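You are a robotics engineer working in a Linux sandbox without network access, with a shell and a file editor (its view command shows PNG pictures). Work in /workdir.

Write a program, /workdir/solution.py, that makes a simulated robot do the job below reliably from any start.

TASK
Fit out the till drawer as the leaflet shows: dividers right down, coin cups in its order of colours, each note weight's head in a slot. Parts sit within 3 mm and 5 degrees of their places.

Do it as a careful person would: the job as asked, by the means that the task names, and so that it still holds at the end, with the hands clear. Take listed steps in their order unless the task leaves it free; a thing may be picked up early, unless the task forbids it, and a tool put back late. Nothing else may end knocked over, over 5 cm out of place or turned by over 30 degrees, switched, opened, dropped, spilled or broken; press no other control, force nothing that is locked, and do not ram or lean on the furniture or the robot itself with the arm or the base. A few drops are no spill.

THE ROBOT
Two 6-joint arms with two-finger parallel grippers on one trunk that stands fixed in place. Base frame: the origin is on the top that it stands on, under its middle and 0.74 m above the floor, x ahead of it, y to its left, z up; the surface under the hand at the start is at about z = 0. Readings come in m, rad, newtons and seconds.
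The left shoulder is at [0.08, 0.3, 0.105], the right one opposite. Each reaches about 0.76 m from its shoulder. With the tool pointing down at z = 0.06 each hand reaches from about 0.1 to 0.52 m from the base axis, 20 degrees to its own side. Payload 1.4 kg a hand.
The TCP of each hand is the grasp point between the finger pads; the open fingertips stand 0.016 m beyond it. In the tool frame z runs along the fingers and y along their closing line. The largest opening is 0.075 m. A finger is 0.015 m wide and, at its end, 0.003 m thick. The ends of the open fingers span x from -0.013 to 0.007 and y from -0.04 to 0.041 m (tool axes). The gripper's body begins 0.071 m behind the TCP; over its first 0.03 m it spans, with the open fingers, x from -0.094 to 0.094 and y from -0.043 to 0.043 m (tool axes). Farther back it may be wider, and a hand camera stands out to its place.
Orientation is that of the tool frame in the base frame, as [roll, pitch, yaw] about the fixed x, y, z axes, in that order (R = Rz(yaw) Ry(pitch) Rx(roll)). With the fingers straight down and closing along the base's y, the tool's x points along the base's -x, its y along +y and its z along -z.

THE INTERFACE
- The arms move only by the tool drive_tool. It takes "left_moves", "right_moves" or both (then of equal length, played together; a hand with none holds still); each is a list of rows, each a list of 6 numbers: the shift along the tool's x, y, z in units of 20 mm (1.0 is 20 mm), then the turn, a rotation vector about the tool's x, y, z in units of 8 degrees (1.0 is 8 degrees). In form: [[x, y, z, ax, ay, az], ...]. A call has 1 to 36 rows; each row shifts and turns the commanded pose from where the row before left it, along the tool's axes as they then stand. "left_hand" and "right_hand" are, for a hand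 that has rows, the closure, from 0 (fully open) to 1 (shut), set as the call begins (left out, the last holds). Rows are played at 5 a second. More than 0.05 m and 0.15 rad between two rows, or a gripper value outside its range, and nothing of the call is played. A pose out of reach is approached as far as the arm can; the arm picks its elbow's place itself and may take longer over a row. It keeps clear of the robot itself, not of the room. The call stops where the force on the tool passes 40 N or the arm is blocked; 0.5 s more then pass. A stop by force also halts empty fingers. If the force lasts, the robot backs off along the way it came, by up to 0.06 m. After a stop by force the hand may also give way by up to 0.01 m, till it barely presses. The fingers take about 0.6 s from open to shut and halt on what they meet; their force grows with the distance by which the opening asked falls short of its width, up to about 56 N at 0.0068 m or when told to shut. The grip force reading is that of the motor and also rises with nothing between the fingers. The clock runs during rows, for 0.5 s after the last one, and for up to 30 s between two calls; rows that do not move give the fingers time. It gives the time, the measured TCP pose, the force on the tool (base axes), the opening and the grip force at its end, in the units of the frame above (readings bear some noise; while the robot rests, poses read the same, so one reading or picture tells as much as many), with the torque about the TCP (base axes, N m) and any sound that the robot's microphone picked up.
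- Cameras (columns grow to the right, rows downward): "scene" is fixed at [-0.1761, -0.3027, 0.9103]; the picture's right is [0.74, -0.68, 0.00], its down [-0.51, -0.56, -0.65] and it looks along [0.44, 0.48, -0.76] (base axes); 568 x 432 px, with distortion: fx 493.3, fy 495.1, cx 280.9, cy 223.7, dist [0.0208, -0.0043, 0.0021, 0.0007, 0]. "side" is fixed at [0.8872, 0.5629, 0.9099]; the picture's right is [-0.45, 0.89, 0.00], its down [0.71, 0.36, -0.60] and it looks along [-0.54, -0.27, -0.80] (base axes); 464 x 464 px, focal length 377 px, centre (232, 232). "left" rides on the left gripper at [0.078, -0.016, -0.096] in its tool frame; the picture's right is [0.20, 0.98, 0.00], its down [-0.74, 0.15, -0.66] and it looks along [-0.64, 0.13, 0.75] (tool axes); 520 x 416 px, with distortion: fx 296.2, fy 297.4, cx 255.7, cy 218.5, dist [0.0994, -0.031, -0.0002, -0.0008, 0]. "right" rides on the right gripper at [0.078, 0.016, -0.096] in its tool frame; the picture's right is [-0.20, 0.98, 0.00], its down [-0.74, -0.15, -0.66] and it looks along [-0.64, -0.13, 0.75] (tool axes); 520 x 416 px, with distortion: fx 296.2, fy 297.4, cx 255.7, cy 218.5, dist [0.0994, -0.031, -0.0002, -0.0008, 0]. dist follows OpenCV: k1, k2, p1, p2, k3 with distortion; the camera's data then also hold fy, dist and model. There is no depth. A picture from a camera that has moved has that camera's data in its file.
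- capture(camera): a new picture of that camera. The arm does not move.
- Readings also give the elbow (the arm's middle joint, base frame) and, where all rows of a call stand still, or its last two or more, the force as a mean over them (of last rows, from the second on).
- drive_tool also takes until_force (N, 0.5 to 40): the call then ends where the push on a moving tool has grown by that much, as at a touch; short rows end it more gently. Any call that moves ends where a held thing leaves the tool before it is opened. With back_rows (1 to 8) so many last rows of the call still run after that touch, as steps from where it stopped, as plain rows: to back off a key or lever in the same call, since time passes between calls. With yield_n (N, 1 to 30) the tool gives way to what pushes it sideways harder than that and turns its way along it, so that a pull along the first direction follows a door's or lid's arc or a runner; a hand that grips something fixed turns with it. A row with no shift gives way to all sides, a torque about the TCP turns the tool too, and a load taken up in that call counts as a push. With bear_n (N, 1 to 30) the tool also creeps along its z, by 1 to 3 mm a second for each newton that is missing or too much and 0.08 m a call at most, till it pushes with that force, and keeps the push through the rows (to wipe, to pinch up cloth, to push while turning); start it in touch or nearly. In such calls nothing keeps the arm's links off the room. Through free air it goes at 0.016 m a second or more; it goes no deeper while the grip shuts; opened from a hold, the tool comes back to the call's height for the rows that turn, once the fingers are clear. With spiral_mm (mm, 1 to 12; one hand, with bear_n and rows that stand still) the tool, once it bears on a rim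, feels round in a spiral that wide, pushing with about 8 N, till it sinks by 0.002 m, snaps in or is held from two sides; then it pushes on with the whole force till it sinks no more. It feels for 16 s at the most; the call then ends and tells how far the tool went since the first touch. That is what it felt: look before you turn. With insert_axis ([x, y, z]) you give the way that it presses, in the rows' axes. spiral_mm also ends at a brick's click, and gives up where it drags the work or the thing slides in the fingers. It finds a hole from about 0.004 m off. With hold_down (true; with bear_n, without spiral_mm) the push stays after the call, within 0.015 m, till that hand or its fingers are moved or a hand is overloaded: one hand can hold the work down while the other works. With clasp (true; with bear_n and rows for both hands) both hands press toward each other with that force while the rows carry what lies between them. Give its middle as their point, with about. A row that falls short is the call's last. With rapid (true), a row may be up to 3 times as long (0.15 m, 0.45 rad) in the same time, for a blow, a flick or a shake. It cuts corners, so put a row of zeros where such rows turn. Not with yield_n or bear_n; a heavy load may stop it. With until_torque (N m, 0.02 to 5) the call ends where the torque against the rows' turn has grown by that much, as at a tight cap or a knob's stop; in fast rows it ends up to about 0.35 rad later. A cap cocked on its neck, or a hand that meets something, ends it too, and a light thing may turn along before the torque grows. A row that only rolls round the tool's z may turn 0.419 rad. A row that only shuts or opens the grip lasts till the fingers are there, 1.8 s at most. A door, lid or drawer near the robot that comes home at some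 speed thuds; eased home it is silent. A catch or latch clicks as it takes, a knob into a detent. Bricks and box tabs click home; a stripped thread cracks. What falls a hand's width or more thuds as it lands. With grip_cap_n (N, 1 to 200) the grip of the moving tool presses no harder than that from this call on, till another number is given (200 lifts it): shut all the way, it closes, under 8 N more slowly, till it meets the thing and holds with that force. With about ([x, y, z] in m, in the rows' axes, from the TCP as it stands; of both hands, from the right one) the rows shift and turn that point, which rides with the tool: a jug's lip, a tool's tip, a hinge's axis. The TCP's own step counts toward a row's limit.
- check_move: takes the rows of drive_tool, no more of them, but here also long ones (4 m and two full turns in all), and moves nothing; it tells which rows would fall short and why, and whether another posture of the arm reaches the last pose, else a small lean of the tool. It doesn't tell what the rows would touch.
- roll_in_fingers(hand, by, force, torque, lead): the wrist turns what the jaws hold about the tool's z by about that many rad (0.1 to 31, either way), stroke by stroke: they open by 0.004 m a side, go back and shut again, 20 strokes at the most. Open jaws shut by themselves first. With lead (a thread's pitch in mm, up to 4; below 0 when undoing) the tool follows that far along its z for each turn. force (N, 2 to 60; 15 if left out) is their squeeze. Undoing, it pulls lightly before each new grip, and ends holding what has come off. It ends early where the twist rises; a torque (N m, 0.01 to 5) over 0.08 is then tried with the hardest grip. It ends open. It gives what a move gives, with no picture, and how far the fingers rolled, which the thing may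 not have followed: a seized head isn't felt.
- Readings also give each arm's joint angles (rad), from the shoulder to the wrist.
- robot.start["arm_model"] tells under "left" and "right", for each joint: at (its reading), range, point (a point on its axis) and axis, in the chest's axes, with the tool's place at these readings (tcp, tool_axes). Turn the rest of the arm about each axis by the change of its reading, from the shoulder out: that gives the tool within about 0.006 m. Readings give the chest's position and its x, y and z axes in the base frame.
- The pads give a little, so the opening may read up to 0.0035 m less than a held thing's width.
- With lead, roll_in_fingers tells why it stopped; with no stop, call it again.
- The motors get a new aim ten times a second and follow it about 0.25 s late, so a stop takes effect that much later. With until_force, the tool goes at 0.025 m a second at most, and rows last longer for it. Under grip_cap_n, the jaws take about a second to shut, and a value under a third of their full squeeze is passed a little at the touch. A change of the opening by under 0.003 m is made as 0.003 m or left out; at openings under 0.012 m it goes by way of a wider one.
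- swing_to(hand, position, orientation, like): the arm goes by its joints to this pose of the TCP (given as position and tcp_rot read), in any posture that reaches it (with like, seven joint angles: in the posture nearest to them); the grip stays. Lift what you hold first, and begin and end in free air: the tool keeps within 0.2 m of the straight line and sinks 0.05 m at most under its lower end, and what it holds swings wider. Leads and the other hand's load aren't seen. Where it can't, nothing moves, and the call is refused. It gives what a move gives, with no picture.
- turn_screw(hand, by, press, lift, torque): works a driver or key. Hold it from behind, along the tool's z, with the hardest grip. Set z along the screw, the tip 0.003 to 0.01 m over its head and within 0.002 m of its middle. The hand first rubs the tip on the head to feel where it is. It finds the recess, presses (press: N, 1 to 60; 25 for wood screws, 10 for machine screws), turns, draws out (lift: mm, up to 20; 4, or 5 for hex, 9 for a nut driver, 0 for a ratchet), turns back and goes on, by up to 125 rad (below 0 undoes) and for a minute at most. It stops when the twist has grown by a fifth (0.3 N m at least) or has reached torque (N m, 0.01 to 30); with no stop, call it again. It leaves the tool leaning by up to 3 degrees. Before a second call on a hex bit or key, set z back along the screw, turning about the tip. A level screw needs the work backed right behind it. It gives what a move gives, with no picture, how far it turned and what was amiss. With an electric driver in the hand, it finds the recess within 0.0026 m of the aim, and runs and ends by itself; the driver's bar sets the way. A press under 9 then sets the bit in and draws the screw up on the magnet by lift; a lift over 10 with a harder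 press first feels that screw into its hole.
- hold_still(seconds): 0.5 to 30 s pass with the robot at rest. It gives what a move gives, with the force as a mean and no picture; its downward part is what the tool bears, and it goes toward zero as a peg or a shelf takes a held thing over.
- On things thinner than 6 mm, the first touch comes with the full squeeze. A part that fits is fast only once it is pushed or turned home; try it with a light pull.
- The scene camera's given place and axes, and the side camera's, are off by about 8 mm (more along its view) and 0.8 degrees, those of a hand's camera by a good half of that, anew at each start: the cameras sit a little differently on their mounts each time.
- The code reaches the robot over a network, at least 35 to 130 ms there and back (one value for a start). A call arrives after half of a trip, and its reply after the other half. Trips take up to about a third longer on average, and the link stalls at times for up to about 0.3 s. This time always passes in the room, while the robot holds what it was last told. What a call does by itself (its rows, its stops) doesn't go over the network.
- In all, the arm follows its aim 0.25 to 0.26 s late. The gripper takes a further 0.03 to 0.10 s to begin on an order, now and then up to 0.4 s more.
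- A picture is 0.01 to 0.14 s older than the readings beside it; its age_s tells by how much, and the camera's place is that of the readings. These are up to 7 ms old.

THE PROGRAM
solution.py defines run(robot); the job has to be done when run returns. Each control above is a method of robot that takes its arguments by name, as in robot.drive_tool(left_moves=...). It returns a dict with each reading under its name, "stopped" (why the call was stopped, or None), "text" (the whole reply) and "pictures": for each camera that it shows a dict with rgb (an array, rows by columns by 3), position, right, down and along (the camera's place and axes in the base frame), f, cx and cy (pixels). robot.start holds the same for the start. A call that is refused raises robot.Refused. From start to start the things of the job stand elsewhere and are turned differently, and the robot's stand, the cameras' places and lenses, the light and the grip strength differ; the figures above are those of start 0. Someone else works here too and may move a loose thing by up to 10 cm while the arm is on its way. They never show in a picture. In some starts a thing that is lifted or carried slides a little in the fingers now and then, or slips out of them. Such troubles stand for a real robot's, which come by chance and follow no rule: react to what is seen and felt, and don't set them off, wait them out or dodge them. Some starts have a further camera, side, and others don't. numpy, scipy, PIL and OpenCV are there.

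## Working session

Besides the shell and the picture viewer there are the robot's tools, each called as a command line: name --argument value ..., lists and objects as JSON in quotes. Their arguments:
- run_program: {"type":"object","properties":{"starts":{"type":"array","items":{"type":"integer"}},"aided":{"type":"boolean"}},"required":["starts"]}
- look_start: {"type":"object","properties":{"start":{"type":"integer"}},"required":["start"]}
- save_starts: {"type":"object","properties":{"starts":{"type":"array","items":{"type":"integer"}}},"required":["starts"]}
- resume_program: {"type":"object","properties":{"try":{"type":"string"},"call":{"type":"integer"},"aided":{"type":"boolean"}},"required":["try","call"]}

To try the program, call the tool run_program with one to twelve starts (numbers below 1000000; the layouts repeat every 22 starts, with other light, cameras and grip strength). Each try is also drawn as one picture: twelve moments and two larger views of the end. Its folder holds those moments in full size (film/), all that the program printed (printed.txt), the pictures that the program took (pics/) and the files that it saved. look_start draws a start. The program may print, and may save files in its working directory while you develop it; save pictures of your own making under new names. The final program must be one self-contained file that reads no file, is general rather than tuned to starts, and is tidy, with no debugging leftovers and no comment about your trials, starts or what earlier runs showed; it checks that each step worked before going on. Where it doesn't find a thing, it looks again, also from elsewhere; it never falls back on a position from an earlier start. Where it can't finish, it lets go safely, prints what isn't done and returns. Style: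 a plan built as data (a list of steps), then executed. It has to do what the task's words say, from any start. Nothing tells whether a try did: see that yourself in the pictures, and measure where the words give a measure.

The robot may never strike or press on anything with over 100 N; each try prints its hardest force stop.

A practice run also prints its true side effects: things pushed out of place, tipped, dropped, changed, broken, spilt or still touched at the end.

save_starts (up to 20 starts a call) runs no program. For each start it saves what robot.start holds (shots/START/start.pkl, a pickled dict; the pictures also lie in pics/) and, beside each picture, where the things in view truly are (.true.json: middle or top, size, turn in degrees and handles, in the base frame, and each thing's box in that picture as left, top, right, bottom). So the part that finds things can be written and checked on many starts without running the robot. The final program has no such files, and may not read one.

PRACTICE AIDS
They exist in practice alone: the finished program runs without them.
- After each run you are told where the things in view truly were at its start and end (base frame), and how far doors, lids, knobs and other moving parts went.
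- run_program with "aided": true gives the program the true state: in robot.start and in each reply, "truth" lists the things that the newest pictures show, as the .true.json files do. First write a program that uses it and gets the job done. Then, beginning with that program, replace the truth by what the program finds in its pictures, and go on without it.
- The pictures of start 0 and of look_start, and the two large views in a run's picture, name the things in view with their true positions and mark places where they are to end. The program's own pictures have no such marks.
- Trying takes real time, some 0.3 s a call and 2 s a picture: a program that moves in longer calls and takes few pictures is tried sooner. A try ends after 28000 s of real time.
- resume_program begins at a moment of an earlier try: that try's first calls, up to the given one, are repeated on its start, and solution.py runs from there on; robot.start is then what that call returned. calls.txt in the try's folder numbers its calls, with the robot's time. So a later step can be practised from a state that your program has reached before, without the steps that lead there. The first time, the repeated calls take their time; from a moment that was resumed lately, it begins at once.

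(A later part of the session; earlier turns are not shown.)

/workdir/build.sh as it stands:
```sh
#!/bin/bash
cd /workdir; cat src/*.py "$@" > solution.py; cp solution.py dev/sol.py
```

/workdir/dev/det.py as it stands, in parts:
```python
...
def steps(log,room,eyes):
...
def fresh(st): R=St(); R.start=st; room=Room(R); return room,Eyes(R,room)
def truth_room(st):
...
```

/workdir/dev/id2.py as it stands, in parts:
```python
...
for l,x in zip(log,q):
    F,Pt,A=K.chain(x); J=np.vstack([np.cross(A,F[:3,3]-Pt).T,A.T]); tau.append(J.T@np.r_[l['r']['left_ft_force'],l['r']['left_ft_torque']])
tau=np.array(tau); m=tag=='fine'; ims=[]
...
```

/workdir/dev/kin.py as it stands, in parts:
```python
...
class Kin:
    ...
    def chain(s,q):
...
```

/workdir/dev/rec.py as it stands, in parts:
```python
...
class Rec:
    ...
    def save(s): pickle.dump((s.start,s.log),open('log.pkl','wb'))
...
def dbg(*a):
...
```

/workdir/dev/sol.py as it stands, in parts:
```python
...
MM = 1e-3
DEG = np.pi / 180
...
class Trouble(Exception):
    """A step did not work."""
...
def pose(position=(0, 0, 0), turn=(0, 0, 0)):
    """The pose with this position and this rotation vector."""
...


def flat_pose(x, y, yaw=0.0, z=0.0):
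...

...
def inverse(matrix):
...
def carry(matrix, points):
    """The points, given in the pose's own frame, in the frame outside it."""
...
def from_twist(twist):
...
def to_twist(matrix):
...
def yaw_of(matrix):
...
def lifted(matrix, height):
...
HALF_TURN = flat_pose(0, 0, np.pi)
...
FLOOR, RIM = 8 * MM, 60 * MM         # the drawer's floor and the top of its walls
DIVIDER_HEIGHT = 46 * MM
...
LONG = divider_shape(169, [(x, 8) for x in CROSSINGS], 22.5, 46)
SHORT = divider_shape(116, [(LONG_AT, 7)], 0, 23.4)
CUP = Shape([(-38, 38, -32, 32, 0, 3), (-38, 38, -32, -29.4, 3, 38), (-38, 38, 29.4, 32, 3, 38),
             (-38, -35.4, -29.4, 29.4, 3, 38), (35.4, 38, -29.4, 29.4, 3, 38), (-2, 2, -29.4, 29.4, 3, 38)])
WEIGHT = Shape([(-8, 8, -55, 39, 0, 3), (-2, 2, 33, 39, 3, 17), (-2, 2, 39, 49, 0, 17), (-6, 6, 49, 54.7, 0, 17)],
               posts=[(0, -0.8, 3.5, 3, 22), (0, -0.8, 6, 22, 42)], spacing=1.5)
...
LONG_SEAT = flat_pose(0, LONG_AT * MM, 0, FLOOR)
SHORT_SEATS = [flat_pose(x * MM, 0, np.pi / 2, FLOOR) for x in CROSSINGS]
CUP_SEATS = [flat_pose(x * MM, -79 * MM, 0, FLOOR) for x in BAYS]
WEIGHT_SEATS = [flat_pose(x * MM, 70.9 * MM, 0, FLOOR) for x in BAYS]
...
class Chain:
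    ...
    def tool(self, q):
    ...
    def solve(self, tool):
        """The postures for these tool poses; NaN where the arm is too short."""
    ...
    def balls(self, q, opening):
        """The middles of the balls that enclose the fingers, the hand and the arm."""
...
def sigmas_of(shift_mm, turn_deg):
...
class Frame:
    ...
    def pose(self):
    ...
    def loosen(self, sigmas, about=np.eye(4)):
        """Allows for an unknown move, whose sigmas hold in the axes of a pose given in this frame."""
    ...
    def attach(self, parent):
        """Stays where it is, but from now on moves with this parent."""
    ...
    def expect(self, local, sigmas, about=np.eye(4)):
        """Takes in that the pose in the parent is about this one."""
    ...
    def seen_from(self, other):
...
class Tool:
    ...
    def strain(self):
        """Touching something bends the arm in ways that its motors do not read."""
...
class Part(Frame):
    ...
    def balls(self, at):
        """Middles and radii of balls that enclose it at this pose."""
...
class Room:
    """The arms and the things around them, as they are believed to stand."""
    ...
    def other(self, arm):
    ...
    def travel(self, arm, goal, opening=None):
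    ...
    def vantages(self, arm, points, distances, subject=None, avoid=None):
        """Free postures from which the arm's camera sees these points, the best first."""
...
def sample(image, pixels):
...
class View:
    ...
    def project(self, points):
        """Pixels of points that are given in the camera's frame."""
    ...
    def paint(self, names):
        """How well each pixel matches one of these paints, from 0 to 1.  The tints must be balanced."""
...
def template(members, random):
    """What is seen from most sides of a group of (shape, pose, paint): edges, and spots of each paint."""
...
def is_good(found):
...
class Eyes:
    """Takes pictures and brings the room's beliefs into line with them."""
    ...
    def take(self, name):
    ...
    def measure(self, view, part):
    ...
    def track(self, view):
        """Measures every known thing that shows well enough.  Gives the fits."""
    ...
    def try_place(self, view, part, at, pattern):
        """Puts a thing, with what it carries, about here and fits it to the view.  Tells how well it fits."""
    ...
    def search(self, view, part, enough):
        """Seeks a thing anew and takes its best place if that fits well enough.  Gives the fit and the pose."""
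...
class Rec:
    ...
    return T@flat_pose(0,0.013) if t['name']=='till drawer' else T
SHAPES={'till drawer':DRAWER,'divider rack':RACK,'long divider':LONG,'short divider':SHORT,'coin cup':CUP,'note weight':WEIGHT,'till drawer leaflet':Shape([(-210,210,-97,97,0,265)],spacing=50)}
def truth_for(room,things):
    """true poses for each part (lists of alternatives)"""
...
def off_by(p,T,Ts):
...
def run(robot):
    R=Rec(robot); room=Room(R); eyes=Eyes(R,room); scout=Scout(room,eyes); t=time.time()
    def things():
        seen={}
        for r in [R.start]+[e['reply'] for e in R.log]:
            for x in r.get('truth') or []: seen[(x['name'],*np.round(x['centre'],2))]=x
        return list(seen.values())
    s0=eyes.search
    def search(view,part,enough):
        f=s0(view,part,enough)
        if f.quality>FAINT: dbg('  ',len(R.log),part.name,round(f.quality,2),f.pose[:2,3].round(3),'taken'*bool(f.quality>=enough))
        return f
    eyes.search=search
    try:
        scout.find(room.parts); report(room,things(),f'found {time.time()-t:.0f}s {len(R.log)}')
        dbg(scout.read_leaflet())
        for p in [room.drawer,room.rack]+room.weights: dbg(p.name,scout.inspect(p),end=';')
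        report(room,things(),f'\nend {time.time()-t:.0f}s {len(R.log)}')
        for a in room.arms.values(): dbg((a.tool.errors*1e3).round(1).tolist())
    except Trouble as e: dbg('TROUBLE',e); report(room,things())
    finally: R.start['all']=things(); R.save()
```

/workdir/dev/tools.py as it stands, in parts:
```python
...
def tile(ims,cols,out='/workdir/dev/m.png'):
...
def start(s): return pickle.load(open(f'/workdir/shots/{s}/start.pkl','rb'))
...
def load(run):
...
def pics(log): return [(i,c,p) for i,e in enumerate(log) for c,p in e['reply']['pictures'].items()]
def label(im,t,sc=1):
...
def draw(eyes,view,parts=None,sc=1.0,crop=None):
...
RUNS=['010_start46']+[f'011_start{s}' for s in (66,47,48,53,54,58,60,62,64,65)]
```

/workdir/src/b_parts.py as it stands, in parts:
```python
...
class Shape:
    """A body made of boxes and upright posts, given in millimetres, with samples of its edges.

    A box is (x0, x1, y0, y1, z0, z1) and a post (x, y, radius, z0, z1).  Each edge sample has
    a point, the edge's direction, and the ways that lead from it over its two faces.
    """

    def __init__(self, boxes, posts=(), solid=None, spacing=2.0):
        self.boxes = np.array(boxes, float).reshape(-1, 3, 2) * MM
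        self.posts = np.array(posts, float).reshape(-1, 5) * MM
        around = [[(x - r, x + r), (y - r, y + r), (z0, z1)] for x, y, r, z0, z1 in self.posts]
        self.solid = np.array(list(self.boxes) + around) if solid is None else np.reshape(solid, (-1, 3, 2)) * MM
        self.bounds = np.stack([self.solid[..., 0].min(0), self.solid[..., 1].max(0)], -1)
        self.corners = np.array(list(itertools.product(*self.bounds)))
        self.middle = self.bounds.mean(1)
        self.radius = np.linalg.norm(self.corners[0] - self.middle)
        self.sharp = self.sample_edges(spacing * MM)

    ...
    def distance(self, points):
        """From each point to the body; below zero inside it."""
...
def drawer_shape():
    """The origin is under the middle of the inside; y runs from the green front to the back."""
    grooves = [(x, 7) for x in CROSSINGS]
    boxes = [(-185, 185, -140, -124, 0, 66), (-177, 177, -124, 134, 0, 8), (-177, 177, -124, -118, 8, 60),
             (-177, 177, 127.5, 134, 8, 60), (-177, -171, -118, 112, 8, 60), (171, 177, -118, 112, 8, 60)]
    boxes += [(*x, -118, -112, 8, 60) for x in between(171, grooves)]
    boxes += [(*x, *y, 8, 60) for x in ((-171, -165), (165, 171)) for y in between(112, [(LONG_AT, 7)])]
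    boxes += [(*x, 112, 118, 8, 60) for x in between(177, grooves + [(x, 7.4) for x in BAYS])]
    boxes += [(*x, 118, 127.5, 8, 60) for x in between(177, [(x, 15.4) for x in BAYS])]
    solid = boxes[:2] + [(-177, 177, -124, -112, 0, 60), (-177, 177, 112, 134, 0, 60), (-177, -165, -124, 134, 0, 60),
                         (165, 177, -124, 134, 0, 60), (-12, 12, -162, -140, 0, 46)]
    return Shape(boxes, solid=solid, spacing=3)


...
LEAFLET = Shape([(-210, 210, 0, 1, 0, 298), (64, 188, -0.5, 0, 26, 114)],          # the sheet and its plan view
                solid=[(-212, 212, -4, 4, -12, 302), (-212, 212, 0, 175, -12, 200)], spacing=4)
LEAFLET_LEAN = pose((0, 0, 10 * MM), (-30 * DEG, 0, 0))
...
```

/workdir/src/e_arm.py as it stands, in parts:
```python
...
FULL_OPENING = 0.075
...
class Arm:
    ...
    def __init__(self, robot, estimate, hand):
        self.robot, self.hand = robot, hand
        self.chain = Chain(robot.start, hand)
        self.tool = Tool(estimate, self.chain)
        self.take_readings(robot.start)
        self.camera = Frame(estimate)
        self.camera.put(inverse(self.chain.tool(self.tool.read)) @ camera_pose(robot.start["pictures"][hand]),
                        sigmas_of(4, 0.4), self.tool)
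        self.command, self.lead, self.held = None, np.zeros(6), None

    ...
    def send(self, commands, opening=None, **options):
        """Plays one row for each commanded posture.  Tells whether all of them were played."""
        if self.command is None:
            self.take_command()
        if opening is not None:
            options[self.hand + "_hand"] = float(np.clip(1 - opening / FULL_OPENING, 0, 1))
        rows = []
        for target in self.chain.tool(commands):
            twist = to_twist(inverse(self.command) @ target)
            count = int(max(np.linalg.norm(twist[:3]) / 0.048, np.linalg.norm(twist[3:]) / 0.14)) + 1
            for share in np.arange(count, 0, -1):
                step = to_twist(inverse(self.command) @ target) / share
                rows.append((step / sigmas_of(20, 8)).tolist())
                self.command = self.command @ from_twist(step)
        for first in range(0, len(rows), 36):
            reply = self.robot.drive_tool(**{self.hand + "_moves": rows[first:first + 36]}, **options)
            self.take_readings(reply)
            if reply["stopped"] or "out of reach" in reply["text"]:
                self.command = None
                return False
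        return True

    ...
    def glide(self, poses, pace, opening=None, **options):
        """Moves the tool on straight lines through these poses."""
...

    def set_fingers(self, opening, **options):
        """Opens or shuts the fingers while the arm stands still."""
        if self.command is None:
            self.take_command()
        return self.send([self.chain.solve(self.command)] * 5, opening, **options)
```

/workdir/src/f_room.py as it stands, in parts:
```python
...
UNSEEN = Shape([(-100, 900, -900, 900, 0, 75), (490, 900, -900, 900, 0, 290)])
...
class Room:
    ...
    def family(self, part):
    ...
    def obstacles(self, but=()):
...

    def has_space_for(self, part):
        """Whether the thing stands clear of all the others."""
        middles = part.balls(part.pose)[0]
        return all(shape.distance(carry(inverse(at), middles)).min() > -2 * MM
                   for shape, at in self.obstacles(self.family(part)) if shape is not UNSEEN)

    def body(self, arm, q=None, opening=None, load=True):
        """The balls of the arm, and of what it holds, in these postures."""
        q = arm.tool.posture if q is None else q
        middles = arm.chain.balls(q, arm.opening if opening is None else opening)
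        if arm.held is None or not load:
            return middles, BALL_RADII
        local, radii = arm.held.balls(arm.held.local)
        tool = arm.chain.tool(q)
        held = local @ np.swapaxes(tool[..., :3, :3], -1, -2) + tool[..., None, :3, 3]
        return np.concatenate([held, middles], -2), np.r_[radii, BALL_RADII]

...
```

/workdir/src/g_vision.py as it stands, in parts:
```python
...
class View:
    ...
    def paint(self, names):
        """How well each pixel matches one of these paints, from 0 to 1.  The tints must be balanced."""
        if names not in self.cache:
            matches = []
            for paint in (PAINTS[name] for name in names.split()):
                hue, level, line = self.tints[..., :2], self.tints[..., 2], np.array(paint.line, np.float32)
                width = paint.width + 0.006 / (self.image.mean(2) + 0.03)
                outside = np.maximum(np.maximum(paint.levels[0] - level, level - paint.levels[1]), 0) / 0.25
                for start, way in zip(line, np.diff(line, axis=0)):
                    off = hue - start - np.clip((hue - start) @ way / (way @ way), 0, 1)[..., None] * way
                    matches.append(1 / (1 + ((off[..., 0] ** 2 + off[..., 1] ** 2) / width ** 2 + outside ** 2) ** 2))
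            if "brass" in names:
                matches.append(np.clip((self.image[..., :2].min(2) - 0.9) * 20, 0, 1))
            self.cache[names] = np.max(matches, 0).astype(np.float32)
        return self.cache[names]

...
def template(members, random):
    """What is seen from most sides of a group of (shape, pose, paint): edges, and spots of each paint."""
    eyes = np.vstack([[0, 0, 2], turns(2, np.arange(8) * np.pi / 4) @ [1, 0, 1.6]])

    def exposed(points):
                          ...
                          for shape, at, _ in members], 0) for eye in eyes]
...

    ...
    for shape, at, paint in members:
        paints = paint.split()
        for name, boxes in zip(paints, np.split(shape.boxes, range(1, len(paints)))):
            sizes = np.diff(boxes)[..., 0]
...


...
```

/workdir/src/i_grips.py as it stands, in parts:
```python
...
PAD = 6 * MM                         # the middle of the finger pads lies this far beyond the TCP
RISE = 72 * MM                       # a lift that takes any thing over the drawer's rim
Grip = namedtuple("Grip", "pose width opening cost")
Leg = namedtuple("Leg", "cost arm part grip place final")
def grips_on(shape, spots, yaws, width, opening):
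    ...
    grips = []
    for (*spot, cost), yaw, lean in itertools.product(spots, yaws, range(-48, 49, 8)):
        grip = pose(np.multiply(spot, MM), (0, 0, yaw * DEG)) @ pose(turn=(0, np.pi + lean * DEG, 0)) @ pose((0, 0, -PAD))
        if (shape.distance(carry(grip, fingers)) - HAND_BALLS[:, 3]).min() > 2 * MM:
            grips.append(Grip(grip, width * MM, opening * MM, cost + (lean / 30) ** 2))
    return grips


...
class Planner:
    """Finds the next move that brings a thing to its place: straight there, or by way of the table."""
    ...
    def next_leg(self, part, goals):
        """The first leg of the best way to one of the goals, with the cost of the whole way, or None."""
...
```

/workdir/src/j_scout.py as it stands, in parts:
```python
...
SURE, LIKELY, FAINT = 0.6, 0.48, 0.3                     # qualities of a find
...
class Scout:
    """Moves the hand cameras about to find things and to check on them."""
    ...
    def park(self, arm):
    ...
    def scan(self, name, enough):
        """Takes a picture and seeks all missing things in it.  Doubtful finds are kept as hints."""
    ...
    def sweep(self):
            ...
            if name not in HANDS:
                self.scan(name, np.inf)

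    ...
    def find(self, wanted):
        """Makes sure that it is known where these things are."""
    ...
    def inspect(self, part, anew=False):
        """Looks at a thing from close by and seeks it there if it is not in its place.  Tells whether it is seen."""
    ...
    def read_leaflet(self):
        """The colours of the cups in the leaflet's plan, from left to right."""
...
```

```bash
cd /workdir/dev && cat > t.py <<'E'
from tools import *
st,log=load('015_start2'); P=pics(log); print([(i,c) for i,c,p in P])
tile([label(p['rgb'][:,:,::-1],(i+1,c),0.75) for i,c,p in P if i+1 in (6,21,23,25,35,36,39,41,43,45,47,49)],4)
E
python t.py
```

```text
[(5, 'left'), (7, 'left'), (9, 'left'), (11, 'left'), (13, 'left'), (15, 'left'), (17, 'left'), (20, 'right'), (22, 'right'), (24, 'right'), (26, 'right'), (28, 'right'), (30, 'right'), (32, 'right'), (34, 'scene'), (35, 'side'), (38, 'right'), (40, 'right'), (42, 'right'), (44, 'right'), (46, 'right'), (49, 'left'), (51, 'left'), (53, 'left'), (55, 'left')]
```

View /workdir/dev/m.png

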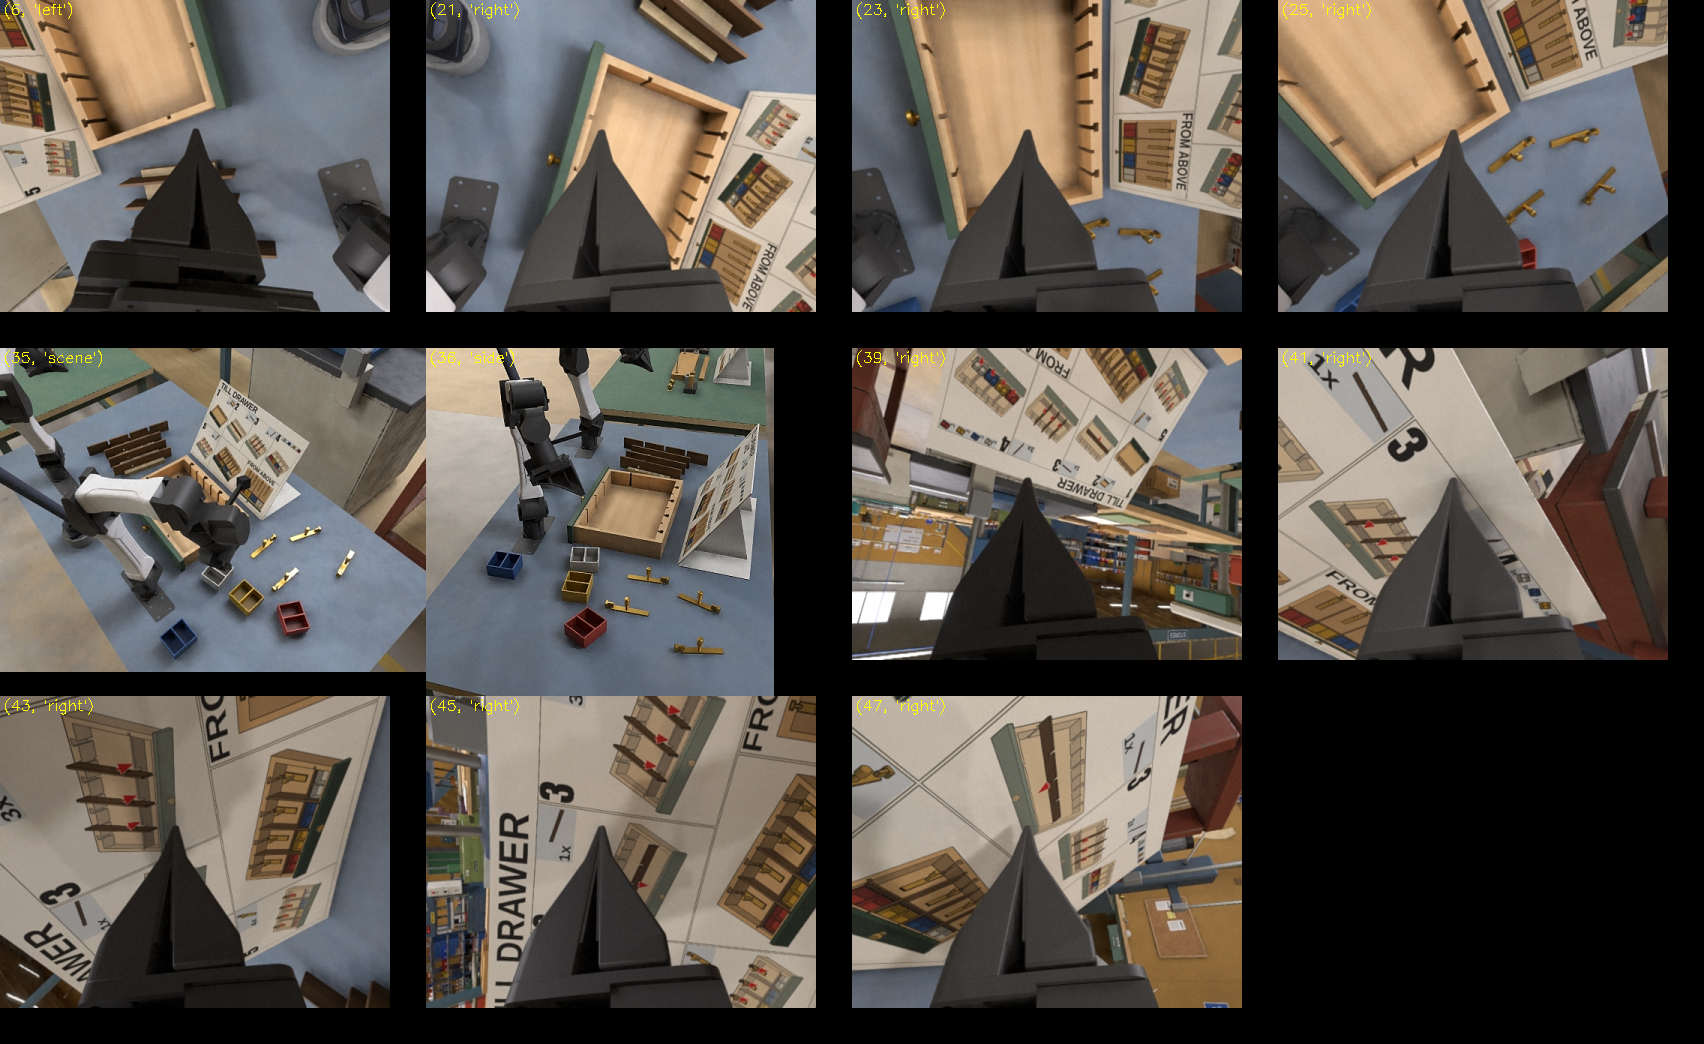

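```bash
cd /workdir/dev && cat >> tools.py <<'E'
class End(BaseException): pass
class Replay:
    """feeds a recorded run's replies back"""
    class Refused(Exception): pass
    def __init__(s,run,upto=None): s.start,s.log=load(run); s.i=0; s.upto=upto or len(s.log)
    def __getattr__(s,name):
        def call(**k):
            if s.i>=s.upto: raise End
            e=s.log[s.i]; s.i+=1
            if e['call']!=name: print('diverged at',s.i,name,e['call']); raise End
            if e['reply'].get('refused'): raise s.Refused(e['reply']['refused'])
            return e['reply']
        return call
E
cat > t.py <<'E'
from det import *
ims=[]
for run in ['015_start2']+RUNS:
    st,log=load(run); room,eyes=fresh(st); TT=truth_for(room,st['all'])
    for i,c,v in steps(log[:36],room,eyes):
        if c=='scene':
            p=room.leaflet; f=eyes.search(v,p,0.1); d=off_by(p,f.pose,TT[p]) if TT[p] and f.pose is not None else None
            o=[run,round(f.quality,2),d]
            if TT[p]:
                pat=template([(p.shape,p.rest,p.paint)],room.random); T=TT[p][0]@inverse(p.rest)
                q=eyes.try_place(v,p,(*T[:2,3],yaw_of(T)),pat); F=eyes.measure(v,p); o+=[round(q,2),np.array(F[2:])]
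            print(*o)
            im=draw(eyes,v); pm=np.dstack([v.paint('white'),v.paint('wood')*0,v.paint('wood')])*255
            ims.append(np.hstack([im,pm.astype(np.uint8)]))
tile([label(i,k,0.6) for k,i in enumerate(ims)],3)
E
python t.py
```

```text
015_start2 0.62 [-15.726  -5.979  -3.445  -0.005   0.207  -0.396] 0.75 [  0.807 837.      0.891   0.693]
010_start46 0.62 [-5.834  6.57   3.801 -0.003  0.495 -0.874] 0.68 [  0.823 819.      1.      0.539]
011_start66 0.64 [-19.583  -0.471  -0.267  -0.005   0.425  -0.777] 0.72 [  0.811 909.      1.      0.716]
011_start47 0.59 [ -6.83  -17.353 -10.016  -0.002   0.216  -0.386] 0.68 [  0.767 972.      0.994   0.709]
011_start48 0.7 [-19.178  -4.515  -2.6    -0.006   0.242  -0.458] 0.78 [  0.828 924.      1.      0.754]
011_start53 0.37 [-4.445  7.998  4.618  0.005 -0.184  0.316] 0.43 [  0.773 921.      1.      0.175]
011_start54 0.47 [-12.773  12.124   7.006   0.001  -0.482   0.809] 0.5 [  0.811 786.      1.      0.205]
011_start58 0.61 [  9.987 -14.858  -8.572  -0.01   -0.038   0.046] 0.72 [   0.778 1065.       1.       0.737]
011_start60 0.6 [-1.71  11.914  6.883  0.005  0.393 -0.678] 0.67 [   0.691 1122.       1.       0.613]
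011_start62 0.04 [ 899.826 -265.457 -153.26     0.006   42.637  -73.846] 0.7 [  0.805 375.      0.731   0.673]
011_start64 0.62 [ 2.117 -1.192 -0.685 -0.008  0.421 -0.754] 0.74 [  0.804 942.      1.      0.72 ]
011_start65 0.76 [-5.761 15.66   9.049 -0.017 -0.001 -0.03 ] 0.77 [  0.827 960.      1.      0.776]
```

View /workdir/dev/m.png

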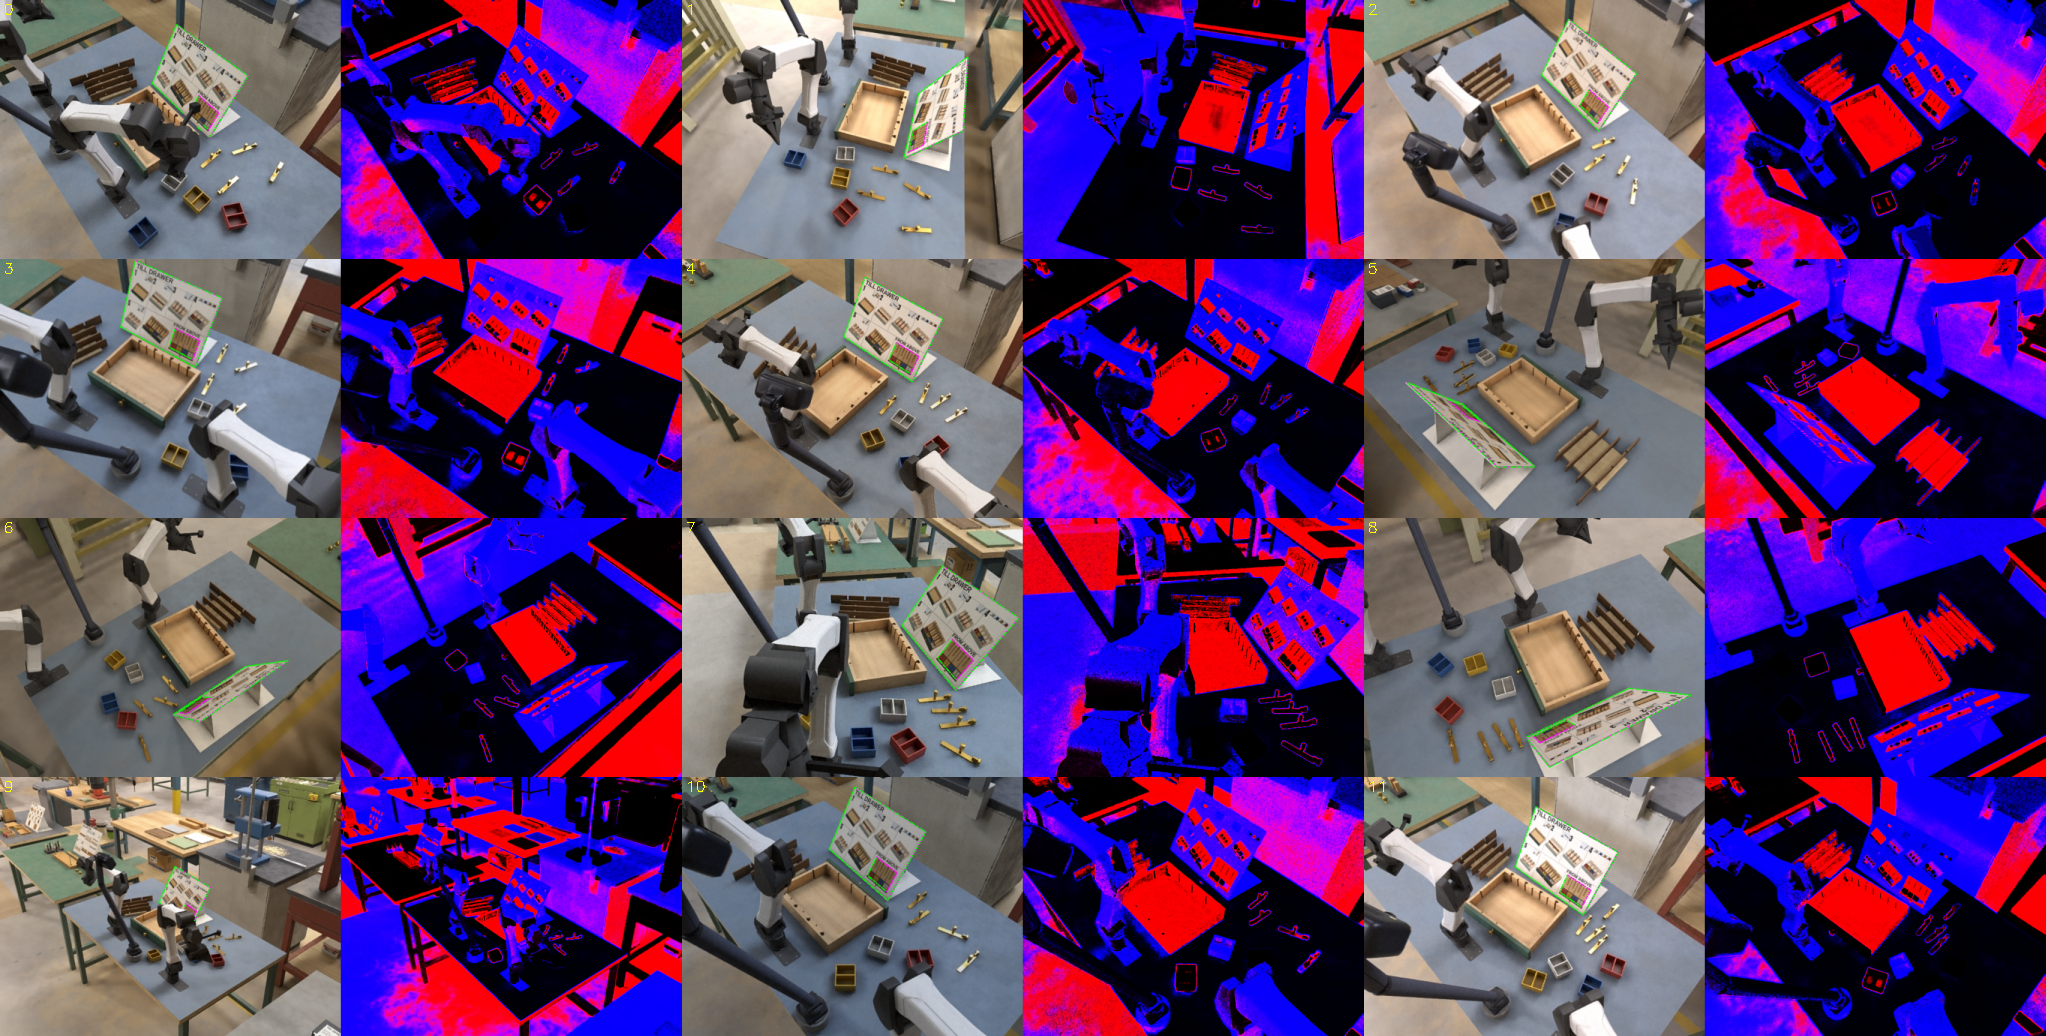

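```bash
cd /workdir/dev && cat > t.py <<'E'
from det import *
ims=[]
for run in ['011_start65','011_start66']:
    st,log=load(run); room,eyes=truth_room(st); best=(0,)
    for i,c,v in steps(log,room,eyes):
        if log[i]['tag']=='till drawer leaflet' or i<36:
            f=eyes.track(v)[room.leaflet]
            if f.length*f.share**2>best[0]: best=(f.length*f.share**2,v,f.pose)
    _,v,T=best
    X,Z=np.meshgrid(np.arange(-220,220,0.5),np.arange(310,-10,-0.5)); P=np.dstack([X,0*X,Z])*MM
    im=(sample(v.image,v.project(carry(T,P)))[:,:,::-1]*255).astype(np.uint8).copy()
    for x in range(-200,201,50): cv2.line(im,((x+220)*2,0),((x+220)*2,12),(0,0,255)); cv2.putText(im,str(x),((x+220)*2,22),0,0.4,(0,0,255))
    for z in range(0,301,50): cv2.line(im,(0,(310-z)*2),(12,(310-z)*2),(0,0,255)); cv2.putText(im,str(z),(14,(310-z)*2),0,0.4,(0,0,255))
    ims.append(im)
tile(ims,2)
E
python t.py
```

```text
(no output)
```

View /workdir/dev/m.png

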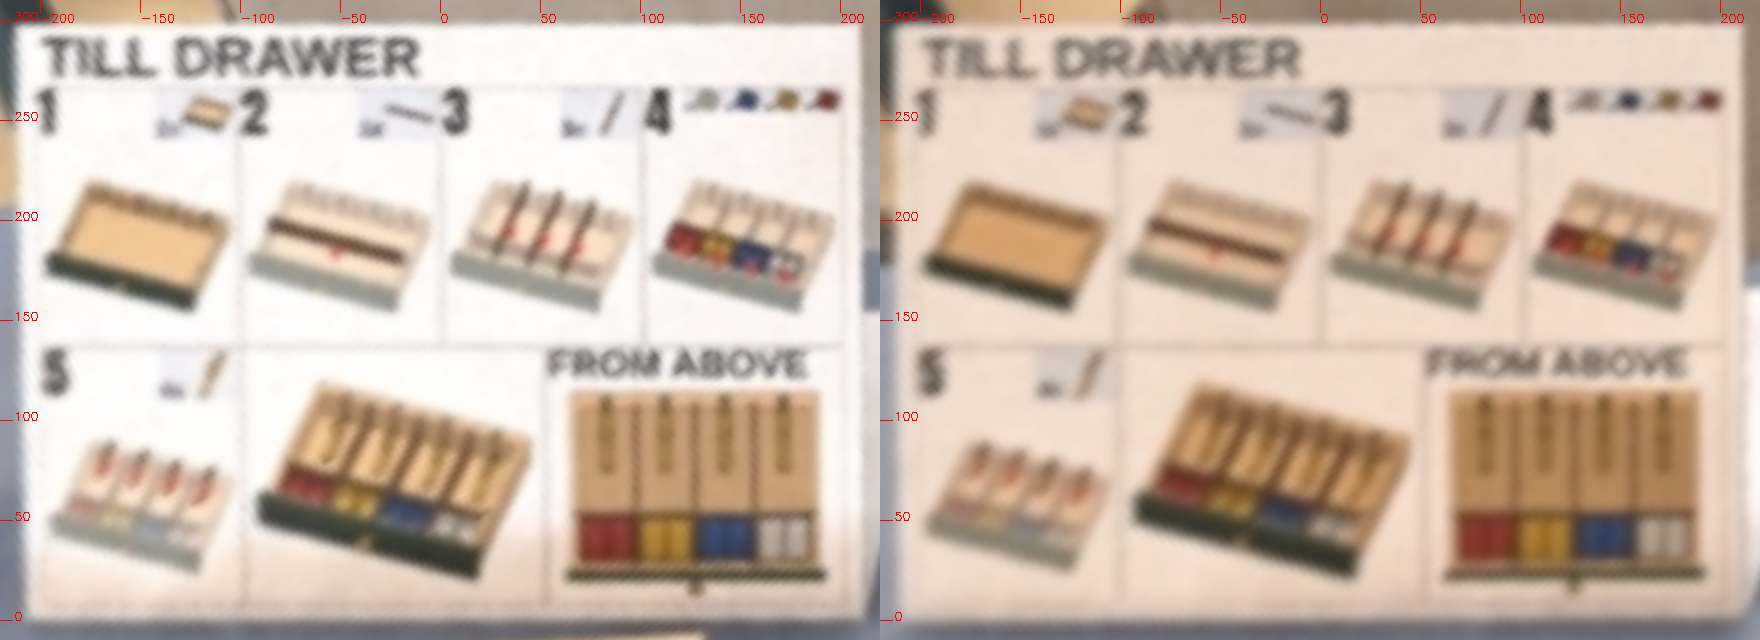

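```bash
cd /workdir && python - <<'E'
p='src/b_parts.py'; s=open(p).read()
s=s.replace('''    a point, the edge's direction, and the ways that lead from it over its two faces.
''','''    a point, the edge's direction, and the ways that lead from it over its two faces.  The solid
    is a coarser set of boxes to keep clear of; the patches are boxes for each of its paints.
''')
s=s.replace("solid=None, spacing=2.0):","solid=None, patches=None, spacing=2.0):")
s=s.replace("        self.bounds = np.stack(","        self.patches = [np.reshape(patch, (-1, 3, 2)) * MM for patch in patches or [boxes]]\n        self.bounds = np.stack(")
s=s.replace("return Shape(boxes, solid=solid, spacing=3)","return Shape(boxes, solid=solid, patches=[boxes[:1], boxes[1:]], spacing=3)")
s=s.replace('''(-212, 212, 0, 175, -12, 200)], spacing=4)''','''(-212, 212, 0, 175, -12, 200)], spacing=4,
                patches=[[(x0, x1, -1, -0.6, z0, z1) for x0, x1, z0, z1 in areas] for areas in (
                    [(10, 200, 272, 292), (-200, 200, 141, 151), (-200, -100, 6, 20), (-190, 200, 225, 238)],
                    [(66, 186, 56, 112), (-55, 20, 70, 95), (-175, -122, 178, 200)])])''')
open(p,'w').write(s)
p='src/g_vision.py'; s=open(p).read()
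s=s.replace('''        paints = paint.split()
        for name, boxes in zip(paints, np.split(shape.boxes, range(1, len(paints)))):''','''        for name, boxes in zip(paint.split(), shape.patches):''')
s=s.replace('''            if "brass" in names:''','''            if "brass" in names or "white" in names:''')
open(p,'w').write(s)
p='src/f_room.py'; s=open(p).read()
i=s.index('    def has_space_for'); j=s.index('    def body(')
s=s[:i]+'''    def has_space_for(self, part):
        """Whether no other thing stands where this one is thought to be."""
        return all(shape.distance(carry(inverse(at), part.middle)) > (0.01 if shape is part.shape else 0)
                   for shape, at in self.obstacles(self.family(part)) if shape is not UNSEEN)

'''+s[j:]
open(p,'w').write(s)
E
./build.sh dev/rec.py; cd dev; cat > t.py <<'E'
from det import *
for run in ['015_start2']+RUNS:
    st,log=load(run); room,eyes=fresh(st); TT=truth_for(room,st['all']); o=[]
    for i,c,v in steps(log,room,eyes):
        if c in('scene','side') or i>=36 and run[:3]=='015' or log[i]['tag']=='till drawer leaflet' or i in(5,7,9,20,22,24):
            p=room.leaflet; f=eyes.search(v,p,9)
            if f.quality>0.25: d=off_by(p,f.pose,TT[p]); o.append(f"{c[:2]}{i}:{f.quality:.2f}{'' if np.abs(d[:3]).max()<50 else ' BAD'}")
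    print(run,o)
E
python t.py
```

```text
015_start2 ['sc34:0.78', 'si35:0.49 BAD', 'ri38:0.37 BAD', 'ri42:0.29 BAD', 'ri44:0.26 BAD']
010_start46 ['sc32:0.76', 'si33:0.84', 'ri68:0.34 BAD']
011_start66 ['sc32:0.81', 'si33:0.65', 'le66:0.78']
011_start47 ['sc32:0.79', 'si33:0.78', 'le69:0.30 BAD']
011_start48 ['sc32:0.84', 'si33:0.83']
011_start53 ['le5:0.43 BAD', 'sc32:0.51', 'si33:0.80', 'le67:0.32 BAD']
011_start54 ['le7:0.79', 'sc32:0.54', 'si33:0.82', 'le67:0.55']
011_start58 ['sc32:0.78', 'si33:0.54', 'le66:0.69']
011_start60 ['sc32:0.74', 'si33:0.81', 'le68:0.46']
011_start62 ['le5:0.36 BAD', 'sc32:0.25 BAD', 'le67:0.82']
011_start64 ['sc32:0.82']
011_start65 ['sc32:0.86', 'si33:0.79']
```

```bash
cd /workdir && python - <<'E'
p='src/j_scout.py'; s=open(p).read()
s=s.replace("self.scan(name, np.inf)","self.scan(name, SURE + 0.06)")
open(p,'w').write(s)
p='src/i_grips.py'; s=open(p).read()
s=s.replace('"pose width opening cost"','"pose spot width opening cost"')
s=s.replace('''    for (*spot, cost), yaw, lean in itertools.product(spots, yaws, range(-48, 49, 8)):
        grip = pose(np.multiply(spot, MM), (0, 0, yaw * DEG)) @ pose(turn=(0, np.pi + lean * DEG, 0)) @ pose((0, 0, -PAD))
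''','''    for (x, y, z, cost), yaw, lean in itertools.product(spots, yaws, range(-48, 49, 8)):
        spot = flat_pose(x * MM, y * MM, yaw * DEG, z * MM)
        grip = spot @ pose(turn=(0, np.pi + lean * DEG, 0)) @ pose((0, 0, -PAD))
''').replace("Grip(grip, width","Grip(grip, spot, width")
open(p,'w').write(s)
p='src/e_arm.py'; s=open(p).read()
s=s.replace("self.command, self.lead, self.held = None, np.zeros(6), None","self.command, self.lead = None, np.zeros(6)\n        self.held = self.grip = None")
open(p,'w').write(s)
E
cat > src/k_hands.py <<'E'


# ---------------------------------------------------------------- taking, fitting in and letting go

# A stage on the way into a seat: the pose to go to, against the seat; the points of the thing that
# must get below a height; and the shifts and turns, for each metre of reach, by which to feel for the gap.
Stage = namedtuple("Stage", "pose probes below sweeps")
SLOW, BRISK = 2 * MM, 8 * MM         # how far the tool goes in a row
RIM_OVER = RIM - FLOOR


def divider_stages(half):
    """One end goes into its groove first, then the other, then the whole divider slides down."""
    ends = np.array([(half, 0, 0), (-half, 0, 0)])
    tilt = (0, 10 * MM / half, 0)
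    aside, along, round_end = (0, 1, 0, 0, 0, 0), (0.6, 0, 0, 0, 0, 0), (0, 0.5, 0, 0, 0, -0.5 / half)
    return [Stage(pose((-MM, 0, RIM_OVER + 15 * MM), tilt), ends, np.inf, []),
            Stage(pose((-MM, 0, RIM_OVER + 3 * MM), tilt), ends[:1], RIM_OVER - 2.5 * MM, [aside]),
            Stage(pose((0, 0, RIM_OVER - 8 * MM)), ends, RIM_OVER - 2.5 * MM, [round_end]),
            Stage(pose((0, 0, 16 * MM)), ends, 20 * MM, [along]),
            Stage(pose((0, 0, -MM)), ends, 3 * MM, [along])]


def cup_stages():
    corners = CUP.corners[::2]
    sweeps = [(0.6, 0, 0, 0, 0, 0), (0, 0.6, 0, 0, 0, 0), (0, 0, 0, 0, 0, 8)]
    return [Stage(pose((0, 0, RIM_OVER + 6 * MM)), corners, np.inf, []),
            Stage(pose((0, 0, DIVIDER_HEIGHT - 7 * MM)), corners, DIVIDER_HEIGHT - 3 * MM, sweeps),
            Stage(pose((0, 0, 2 * MM)), corners, 6 * MM, sweeps)]


def weight_stages():
    head = np.array([(0, 52 * MM, 0)])
    sweeps = [(0.6, 0, 0, 0, 0, 0), (0, 0.6, 0, 0, 0, 0)]
    return [Stage(pose((0, 0, RIM_OVER + 6 * MM)), head, np.inf, []),
            Stage(pose((0, 0, RIM_OVER - 7 * MM)), head, RIM_OVER - 3 * MM, sweeps),
            Stage(pose((0, 0, 0)), head, 3 * MM, sweeps)]


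STAGES = {LONG: divider_stages(169 * MM), SHORT: divider_stages(116 * MM), CUP: cup_stages(), WEIGHT: weight_stages()}


class Hands:
    """Works with one hand while the other one's camera watches."""

    def __init__(self, room, eyes, scout):
        self.room, self.eyes, self.scout = room, eyes, scout

    def look(self, *arms):
        """Brings the beliefs up to date with these hands' cameras.  Gives the things that were seen."""
        return {part for arm in arms for part, found in self.eyes.track(self.eyes.take(arm.hand)).items() if is_good(found)}

    def allow_slide(self, arm, share):
        """The held thing may have slid between the pads, and a round one may have spun."""
        spin = 4 if len(arm.held.shape.posts) else 0.15
        arm.held.loosen(share * sigmas_of([4, 0.1, 4], [0.15, 4, spin]), arm.grip.spot)

    def pick(self, leg):
        arm, part, grip = leg.arm, leg.part, leg.grip
        self.scout.park(self.room.other(arm))
        self.room.travel(arm, arm.chain.solve(lifted(part.pose @ grip.pose, RISE)), grip.opening)
        for height in (32 * MM, 0):
            if part not in self.look(arm):
                raise Trouble(f"the {part.name} is not where it was")
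            arm.glide([lifted(part.pose @ grip.pose, height)], BRISK / 2)
        arm.set_fingers(0)
        if abs(arm.opening + 1.5 * MM - grip.width) > 3 * MM:
            raise Trouble(f"the fingers did not get the {part.name}")
        spin = 0 if len(part.shape.posts) else 1
        part.attach(arm.tool)
        part.loosen(sigmas_of([1, 6, 1], [4, 1, 3 + 3 * spin]), grip.spot)
        part.expect(inverse(grip.pose), sigmas_of([50, 0.2, 50], [0.3, 30, 0.3 if spin else 30]), grip.spot)
        arm.held, arm.grip = part, grip
        arm.glide([lifted(arm.tool.pose, height) for height in (20 * MM, RISE)], BRISK)

    def tool_for(self, arm, place):
        return place @ inverse(arm.held.local)

    def watch(self, arm, place):
        """Brings the other hand's camera to see the held thing at this place, keeping out of the way."""
        watcher, part = self.room.other(arm), arm.held
        down = arm.chain.solve(self.tool_for(arm, place))
        avoid = [np.concatenate(both) for both in zip(self.room.body(arm), self.room.body(arm, down))]
        points = carry(lifted(place, 0.03 + RIM_OVER / 2), part.balls(np.eye(4))[0])
        for posture in self.room.vantages(watcher, points, (0.2, 0.55), None, avoid)[::10]:
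            try:
                return self.room.travel(watcher, posture)
            except Trouble:
                pass

    def place_of(self, arm, seat):
        """The held thing's pose against its seat."""
        return inverse(seat) @ arm.held.seen_from(self.room.drawer)

    def lower(self, arm, seat, stage, pace):
        arm.glide([self.tool_for(arm, self.room.drawer.pose @ seat @ stage.pose)], pace)

    def feel(self, arm, seat, stage, reach):
        """Sweeps the held thing to and fro while it bears lightly on the rim."""
        place = self.room.drawer.pose @ seat @ stage.pose
        arm.glide([self.tool_for(arm, place @ from_twist(np.multiply(sweep, reach * side)))
                   for sweep in stage.sweeps for side in (1, -1, 0)], SLOW)

    def check(self, arm, share=0.15):
        self.allow_slide(arm, share)
        arm.tool.strain()
        self.room.drawer.loosen(sigmas_of([0.5, 0.5, 0], [0, 0, 0.15]))
        return self.look(self.room.other(arm), arm)

    def insert(self, arm, seat):
        hover, *stages = STAGES[arm.held.shape]
        drawer = self.room.drawer
        self.room.travel(arm, arm.chain.solve(self.tool_for(arm, lifted(drawer.pose @ seat, RISE + 5 * MM))))
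        self.watch(arm, drawer.pose @ seat)
        self.check(arm, 1)
        for _ in range(2):
            self.lower(arm, seat, hover, BRISK / 2)
            self.check(arm)
        for stage in stages:
            self.lower(arm, seat, stage, BRISK / 2)
            for reach in (0, 4 * MM, 7 * MM, 10 * MM):
                if reach:
                    self.feel(arm, seat, stage, reach)
                self.check(arm)
                if carry(self.place_of(arm, seat), stage.probes)[:, 2].max() < stage.below:
                    break
            else:
                raise Trouble(f"the {arm.held.name} did not go in")

    def set_down(self, arm, place):
        self.room.travel(arm, arm.chain.solve(self.tool_for(arm, lifted(place, RISE))))
        self.watch(arm, place)
        self.check(arm, 1)
        for height in (8 * MM, -1.5 * MM):
            arm.glide([self.tool_for(arm, lifted(place, height))], BRISK / 2)
            self.check(arm)

    def let_go(self, arm, parent, floor):
        """Opens the fingers and rises.  The thing is then taken to stand on this floor of the parent."""
        part, grip = arm.held, arm.grip
        arm.set_fingers(min(grip.width + 14 * MM, FULL_OPENING))
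        part.attach(parent)
        part.loosen(sigmas_of([1, 1, 5], [3, 3, 1]))
        part.expect(flat_pose(*part.local[:2, 3], yaw_of(part.local), floor), sigmas_of([50, 50, 1], [1, 1, 30]))
        arm.held = arm.grip = None
        arm.glide([lifted(arm.tool.pose, height) for height in (25 * MM, RISE - 10 * MM)], BRISK)
E
cat > dev/inst.py <<'E'

import time
def f1(x): return '['+' '.join(f'{v:.1f}' for v in np.ravel(x))+']'
def things_of(R):
    seen={}
    for r in [R.start]+[e['reply'] for e in R.log]:
        for x in r.get('truth') or []: seen[(x['name'],*np.round(x['centre'],2))]=x
    return list(seen.values())
def wrapm(obj,name,before=None,after=None):
    f=getattr(obj,name)
    def g(*a,**k):
        if before: before(*a,**k)
        r=f(*a,**k)
        if after: after(r,*a,**k)
        return r
    setattr(obj,name,g)
def instrument(R,room,eyes,scout,hands):
    S={'seat':None,'fits':[]}
    wrapm(eyes,'track',after=lambda r,v: S['fits'].append(' '.join(f"{p.name[:2]}{f.score:.2f}/{f.share:.1f}" for p,f in r.items() if p is room.drawer or p is S.get('part'))))
    def pk(leg): S['part']=leg.part; dbg(f"#{len(R.log)} PICK {leg.part.name} {leg.arm.hand} cost {leg.cost:.1f} final {leg.final} spot {f1(leg.grip.spot[:3,3]*1e3)} lean {np.arcsin((inverse(leg.grip.spot)@leg.grip.pose)[2,0])/DEG:.0f}")
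    def tw(T): d=to_twist(T); return f1(d[:3]*1e3)+f1(d[3:]/DEG)
    for a in room.arms.values():
        def sf(o,a=a,**k):
            if o==0 and S.get('leg'): dbg('   at grip',tw(inverse(S['leg'].part.pose@S['leg'].grip.pose)@a.tool.pose),S['fits'][-2:])
        wrapm(a,'set_fingers',sf,lambda r,o,a=a,**k: dbg(f'   opening {a.opening*1e3:.1f}'))
    wrapm(hands,'pick',lambda leg:(pk(leg),S.update(leg=leg,seat=None)))
    wrapm(hands,'insert',lambda arm,seat:S.update(seat=seat))
    for n in ('lower','feel'): wrapm(hands,n,lambda arm,seat,stage,x,n=n: S.update(what=f"{n}{[s is stage for s in STAGES[arm.held.shape]].index(True)}"+(f'/{x*1e3:.0f}' if n=='feel' else ''),stage=stage))
    def chk(r,arm,*a):
        if S['seat'] is None: dbg(f"#{len(R.log)}",tw(arm.held.pose),S['fits'][-2:]); return
        T=hands.place_of(arm,S['seat']); P=STAGES[arm.held.shape][0].probes; d=(carry(T,P)-P)*1e3
        F=[e['reply'] for e in R.log if e['call']=='drive_tool'][-1][arm.hand+'_ft_force']
        dbg(f"#{len(R.log)} {S.pop('what','')}",f1(d[0])+f1(d[-1]) if len(P)>1 else f1(d[0]),'rot',f1(to_twist(T)[3:]/DEG),'hand',tw(inverse(arm.grip.spot)@inverse(arm.grip.pose@arm.held.local)@arm.grip.spot),'F',f1(F),*S['fits'][-2:])
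    wrapm(hands,'check',after=chk)
    return S
E
cat > dev/exp9.py <<'E'

def run(robot):
    R=Rec(robot); room=Room(R); eyes=Eyes(R,room); scout=Scout(room,eyes); hands=Hands(room,eyes,scout); P=Planner(room); t=time.time()
    S=instrument(R,room,eyes,scout,hands)
    try:
        scout.find(room.parts); order=scout.read_leaflet(); dbg(order,len(R.log),time.time()-t)
        scout.inspect(room.drawer); scout.inspect(room.rack)
        for stage in ([(room.dividers[0],[LONG_SEAT])],[(d,SHORT_SEATS) for d in room.dividers[1:]],[(room.cups[c],[s]) for c,s in zip(order,CUP_SEATS)],[(w,WEIGHT_SEATS) for w in room.weights]):
            taken=[]
            while stage:
                legs=[P.next_leg(p,[room.drawer.pose@s@f for s in seats if not any(np.allclose(s[:3,3],u) for u in taken) for f in ([np.eye(4),HALF_TURN] if p.shape in (LONG,CUP) else [np.eye(4)])]) for p,seats in stage]
                leg=min([l for l in legs if l],key=lambda l:l.cost); seat=inverse(room.drawer.pose)@leg.place
                if leg.part.shape is WEIGHT and not getattr(leg.part,'ok',0): leg.part.ok=1; dbg('inspect',scout.inspect(leg.part)); continue
                hands.pick(leg)
                if leg.final:
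                    hands.insert(leg.arm,seat); hands.let_go(leg.arm,room.drawer,FLOOR); hands.look(room.other(leg.arm),leg.arm)
                    d=to_twist(inverse(seat)@leg.part.local); dbg('   SEATED',f1(d[:3]*1e3),f1(d[3:]/DEG),S['fits'][-2:],f'{time.time()-t:.0f}s')
                    taken.append(seat[:3,3]); stage=[j for j in stage if j[0] is not leg.part]
                else:
                    hands.set_down(leg.arm,leg.place); hands.let_go(leg.arm,None,0); hands.look(room.other(leg.arm),leg.arm)
                scout.park(room.other(leg.arm))
    except Trouble as e: dbg('TROUBLE',e)
    finally: R.start['all']=things_of(R); R.save()
E
./build.sh dev/rec.py dev/inst.py dev/exp9.py; python -c "import solution"
```

```text
(no output)
```

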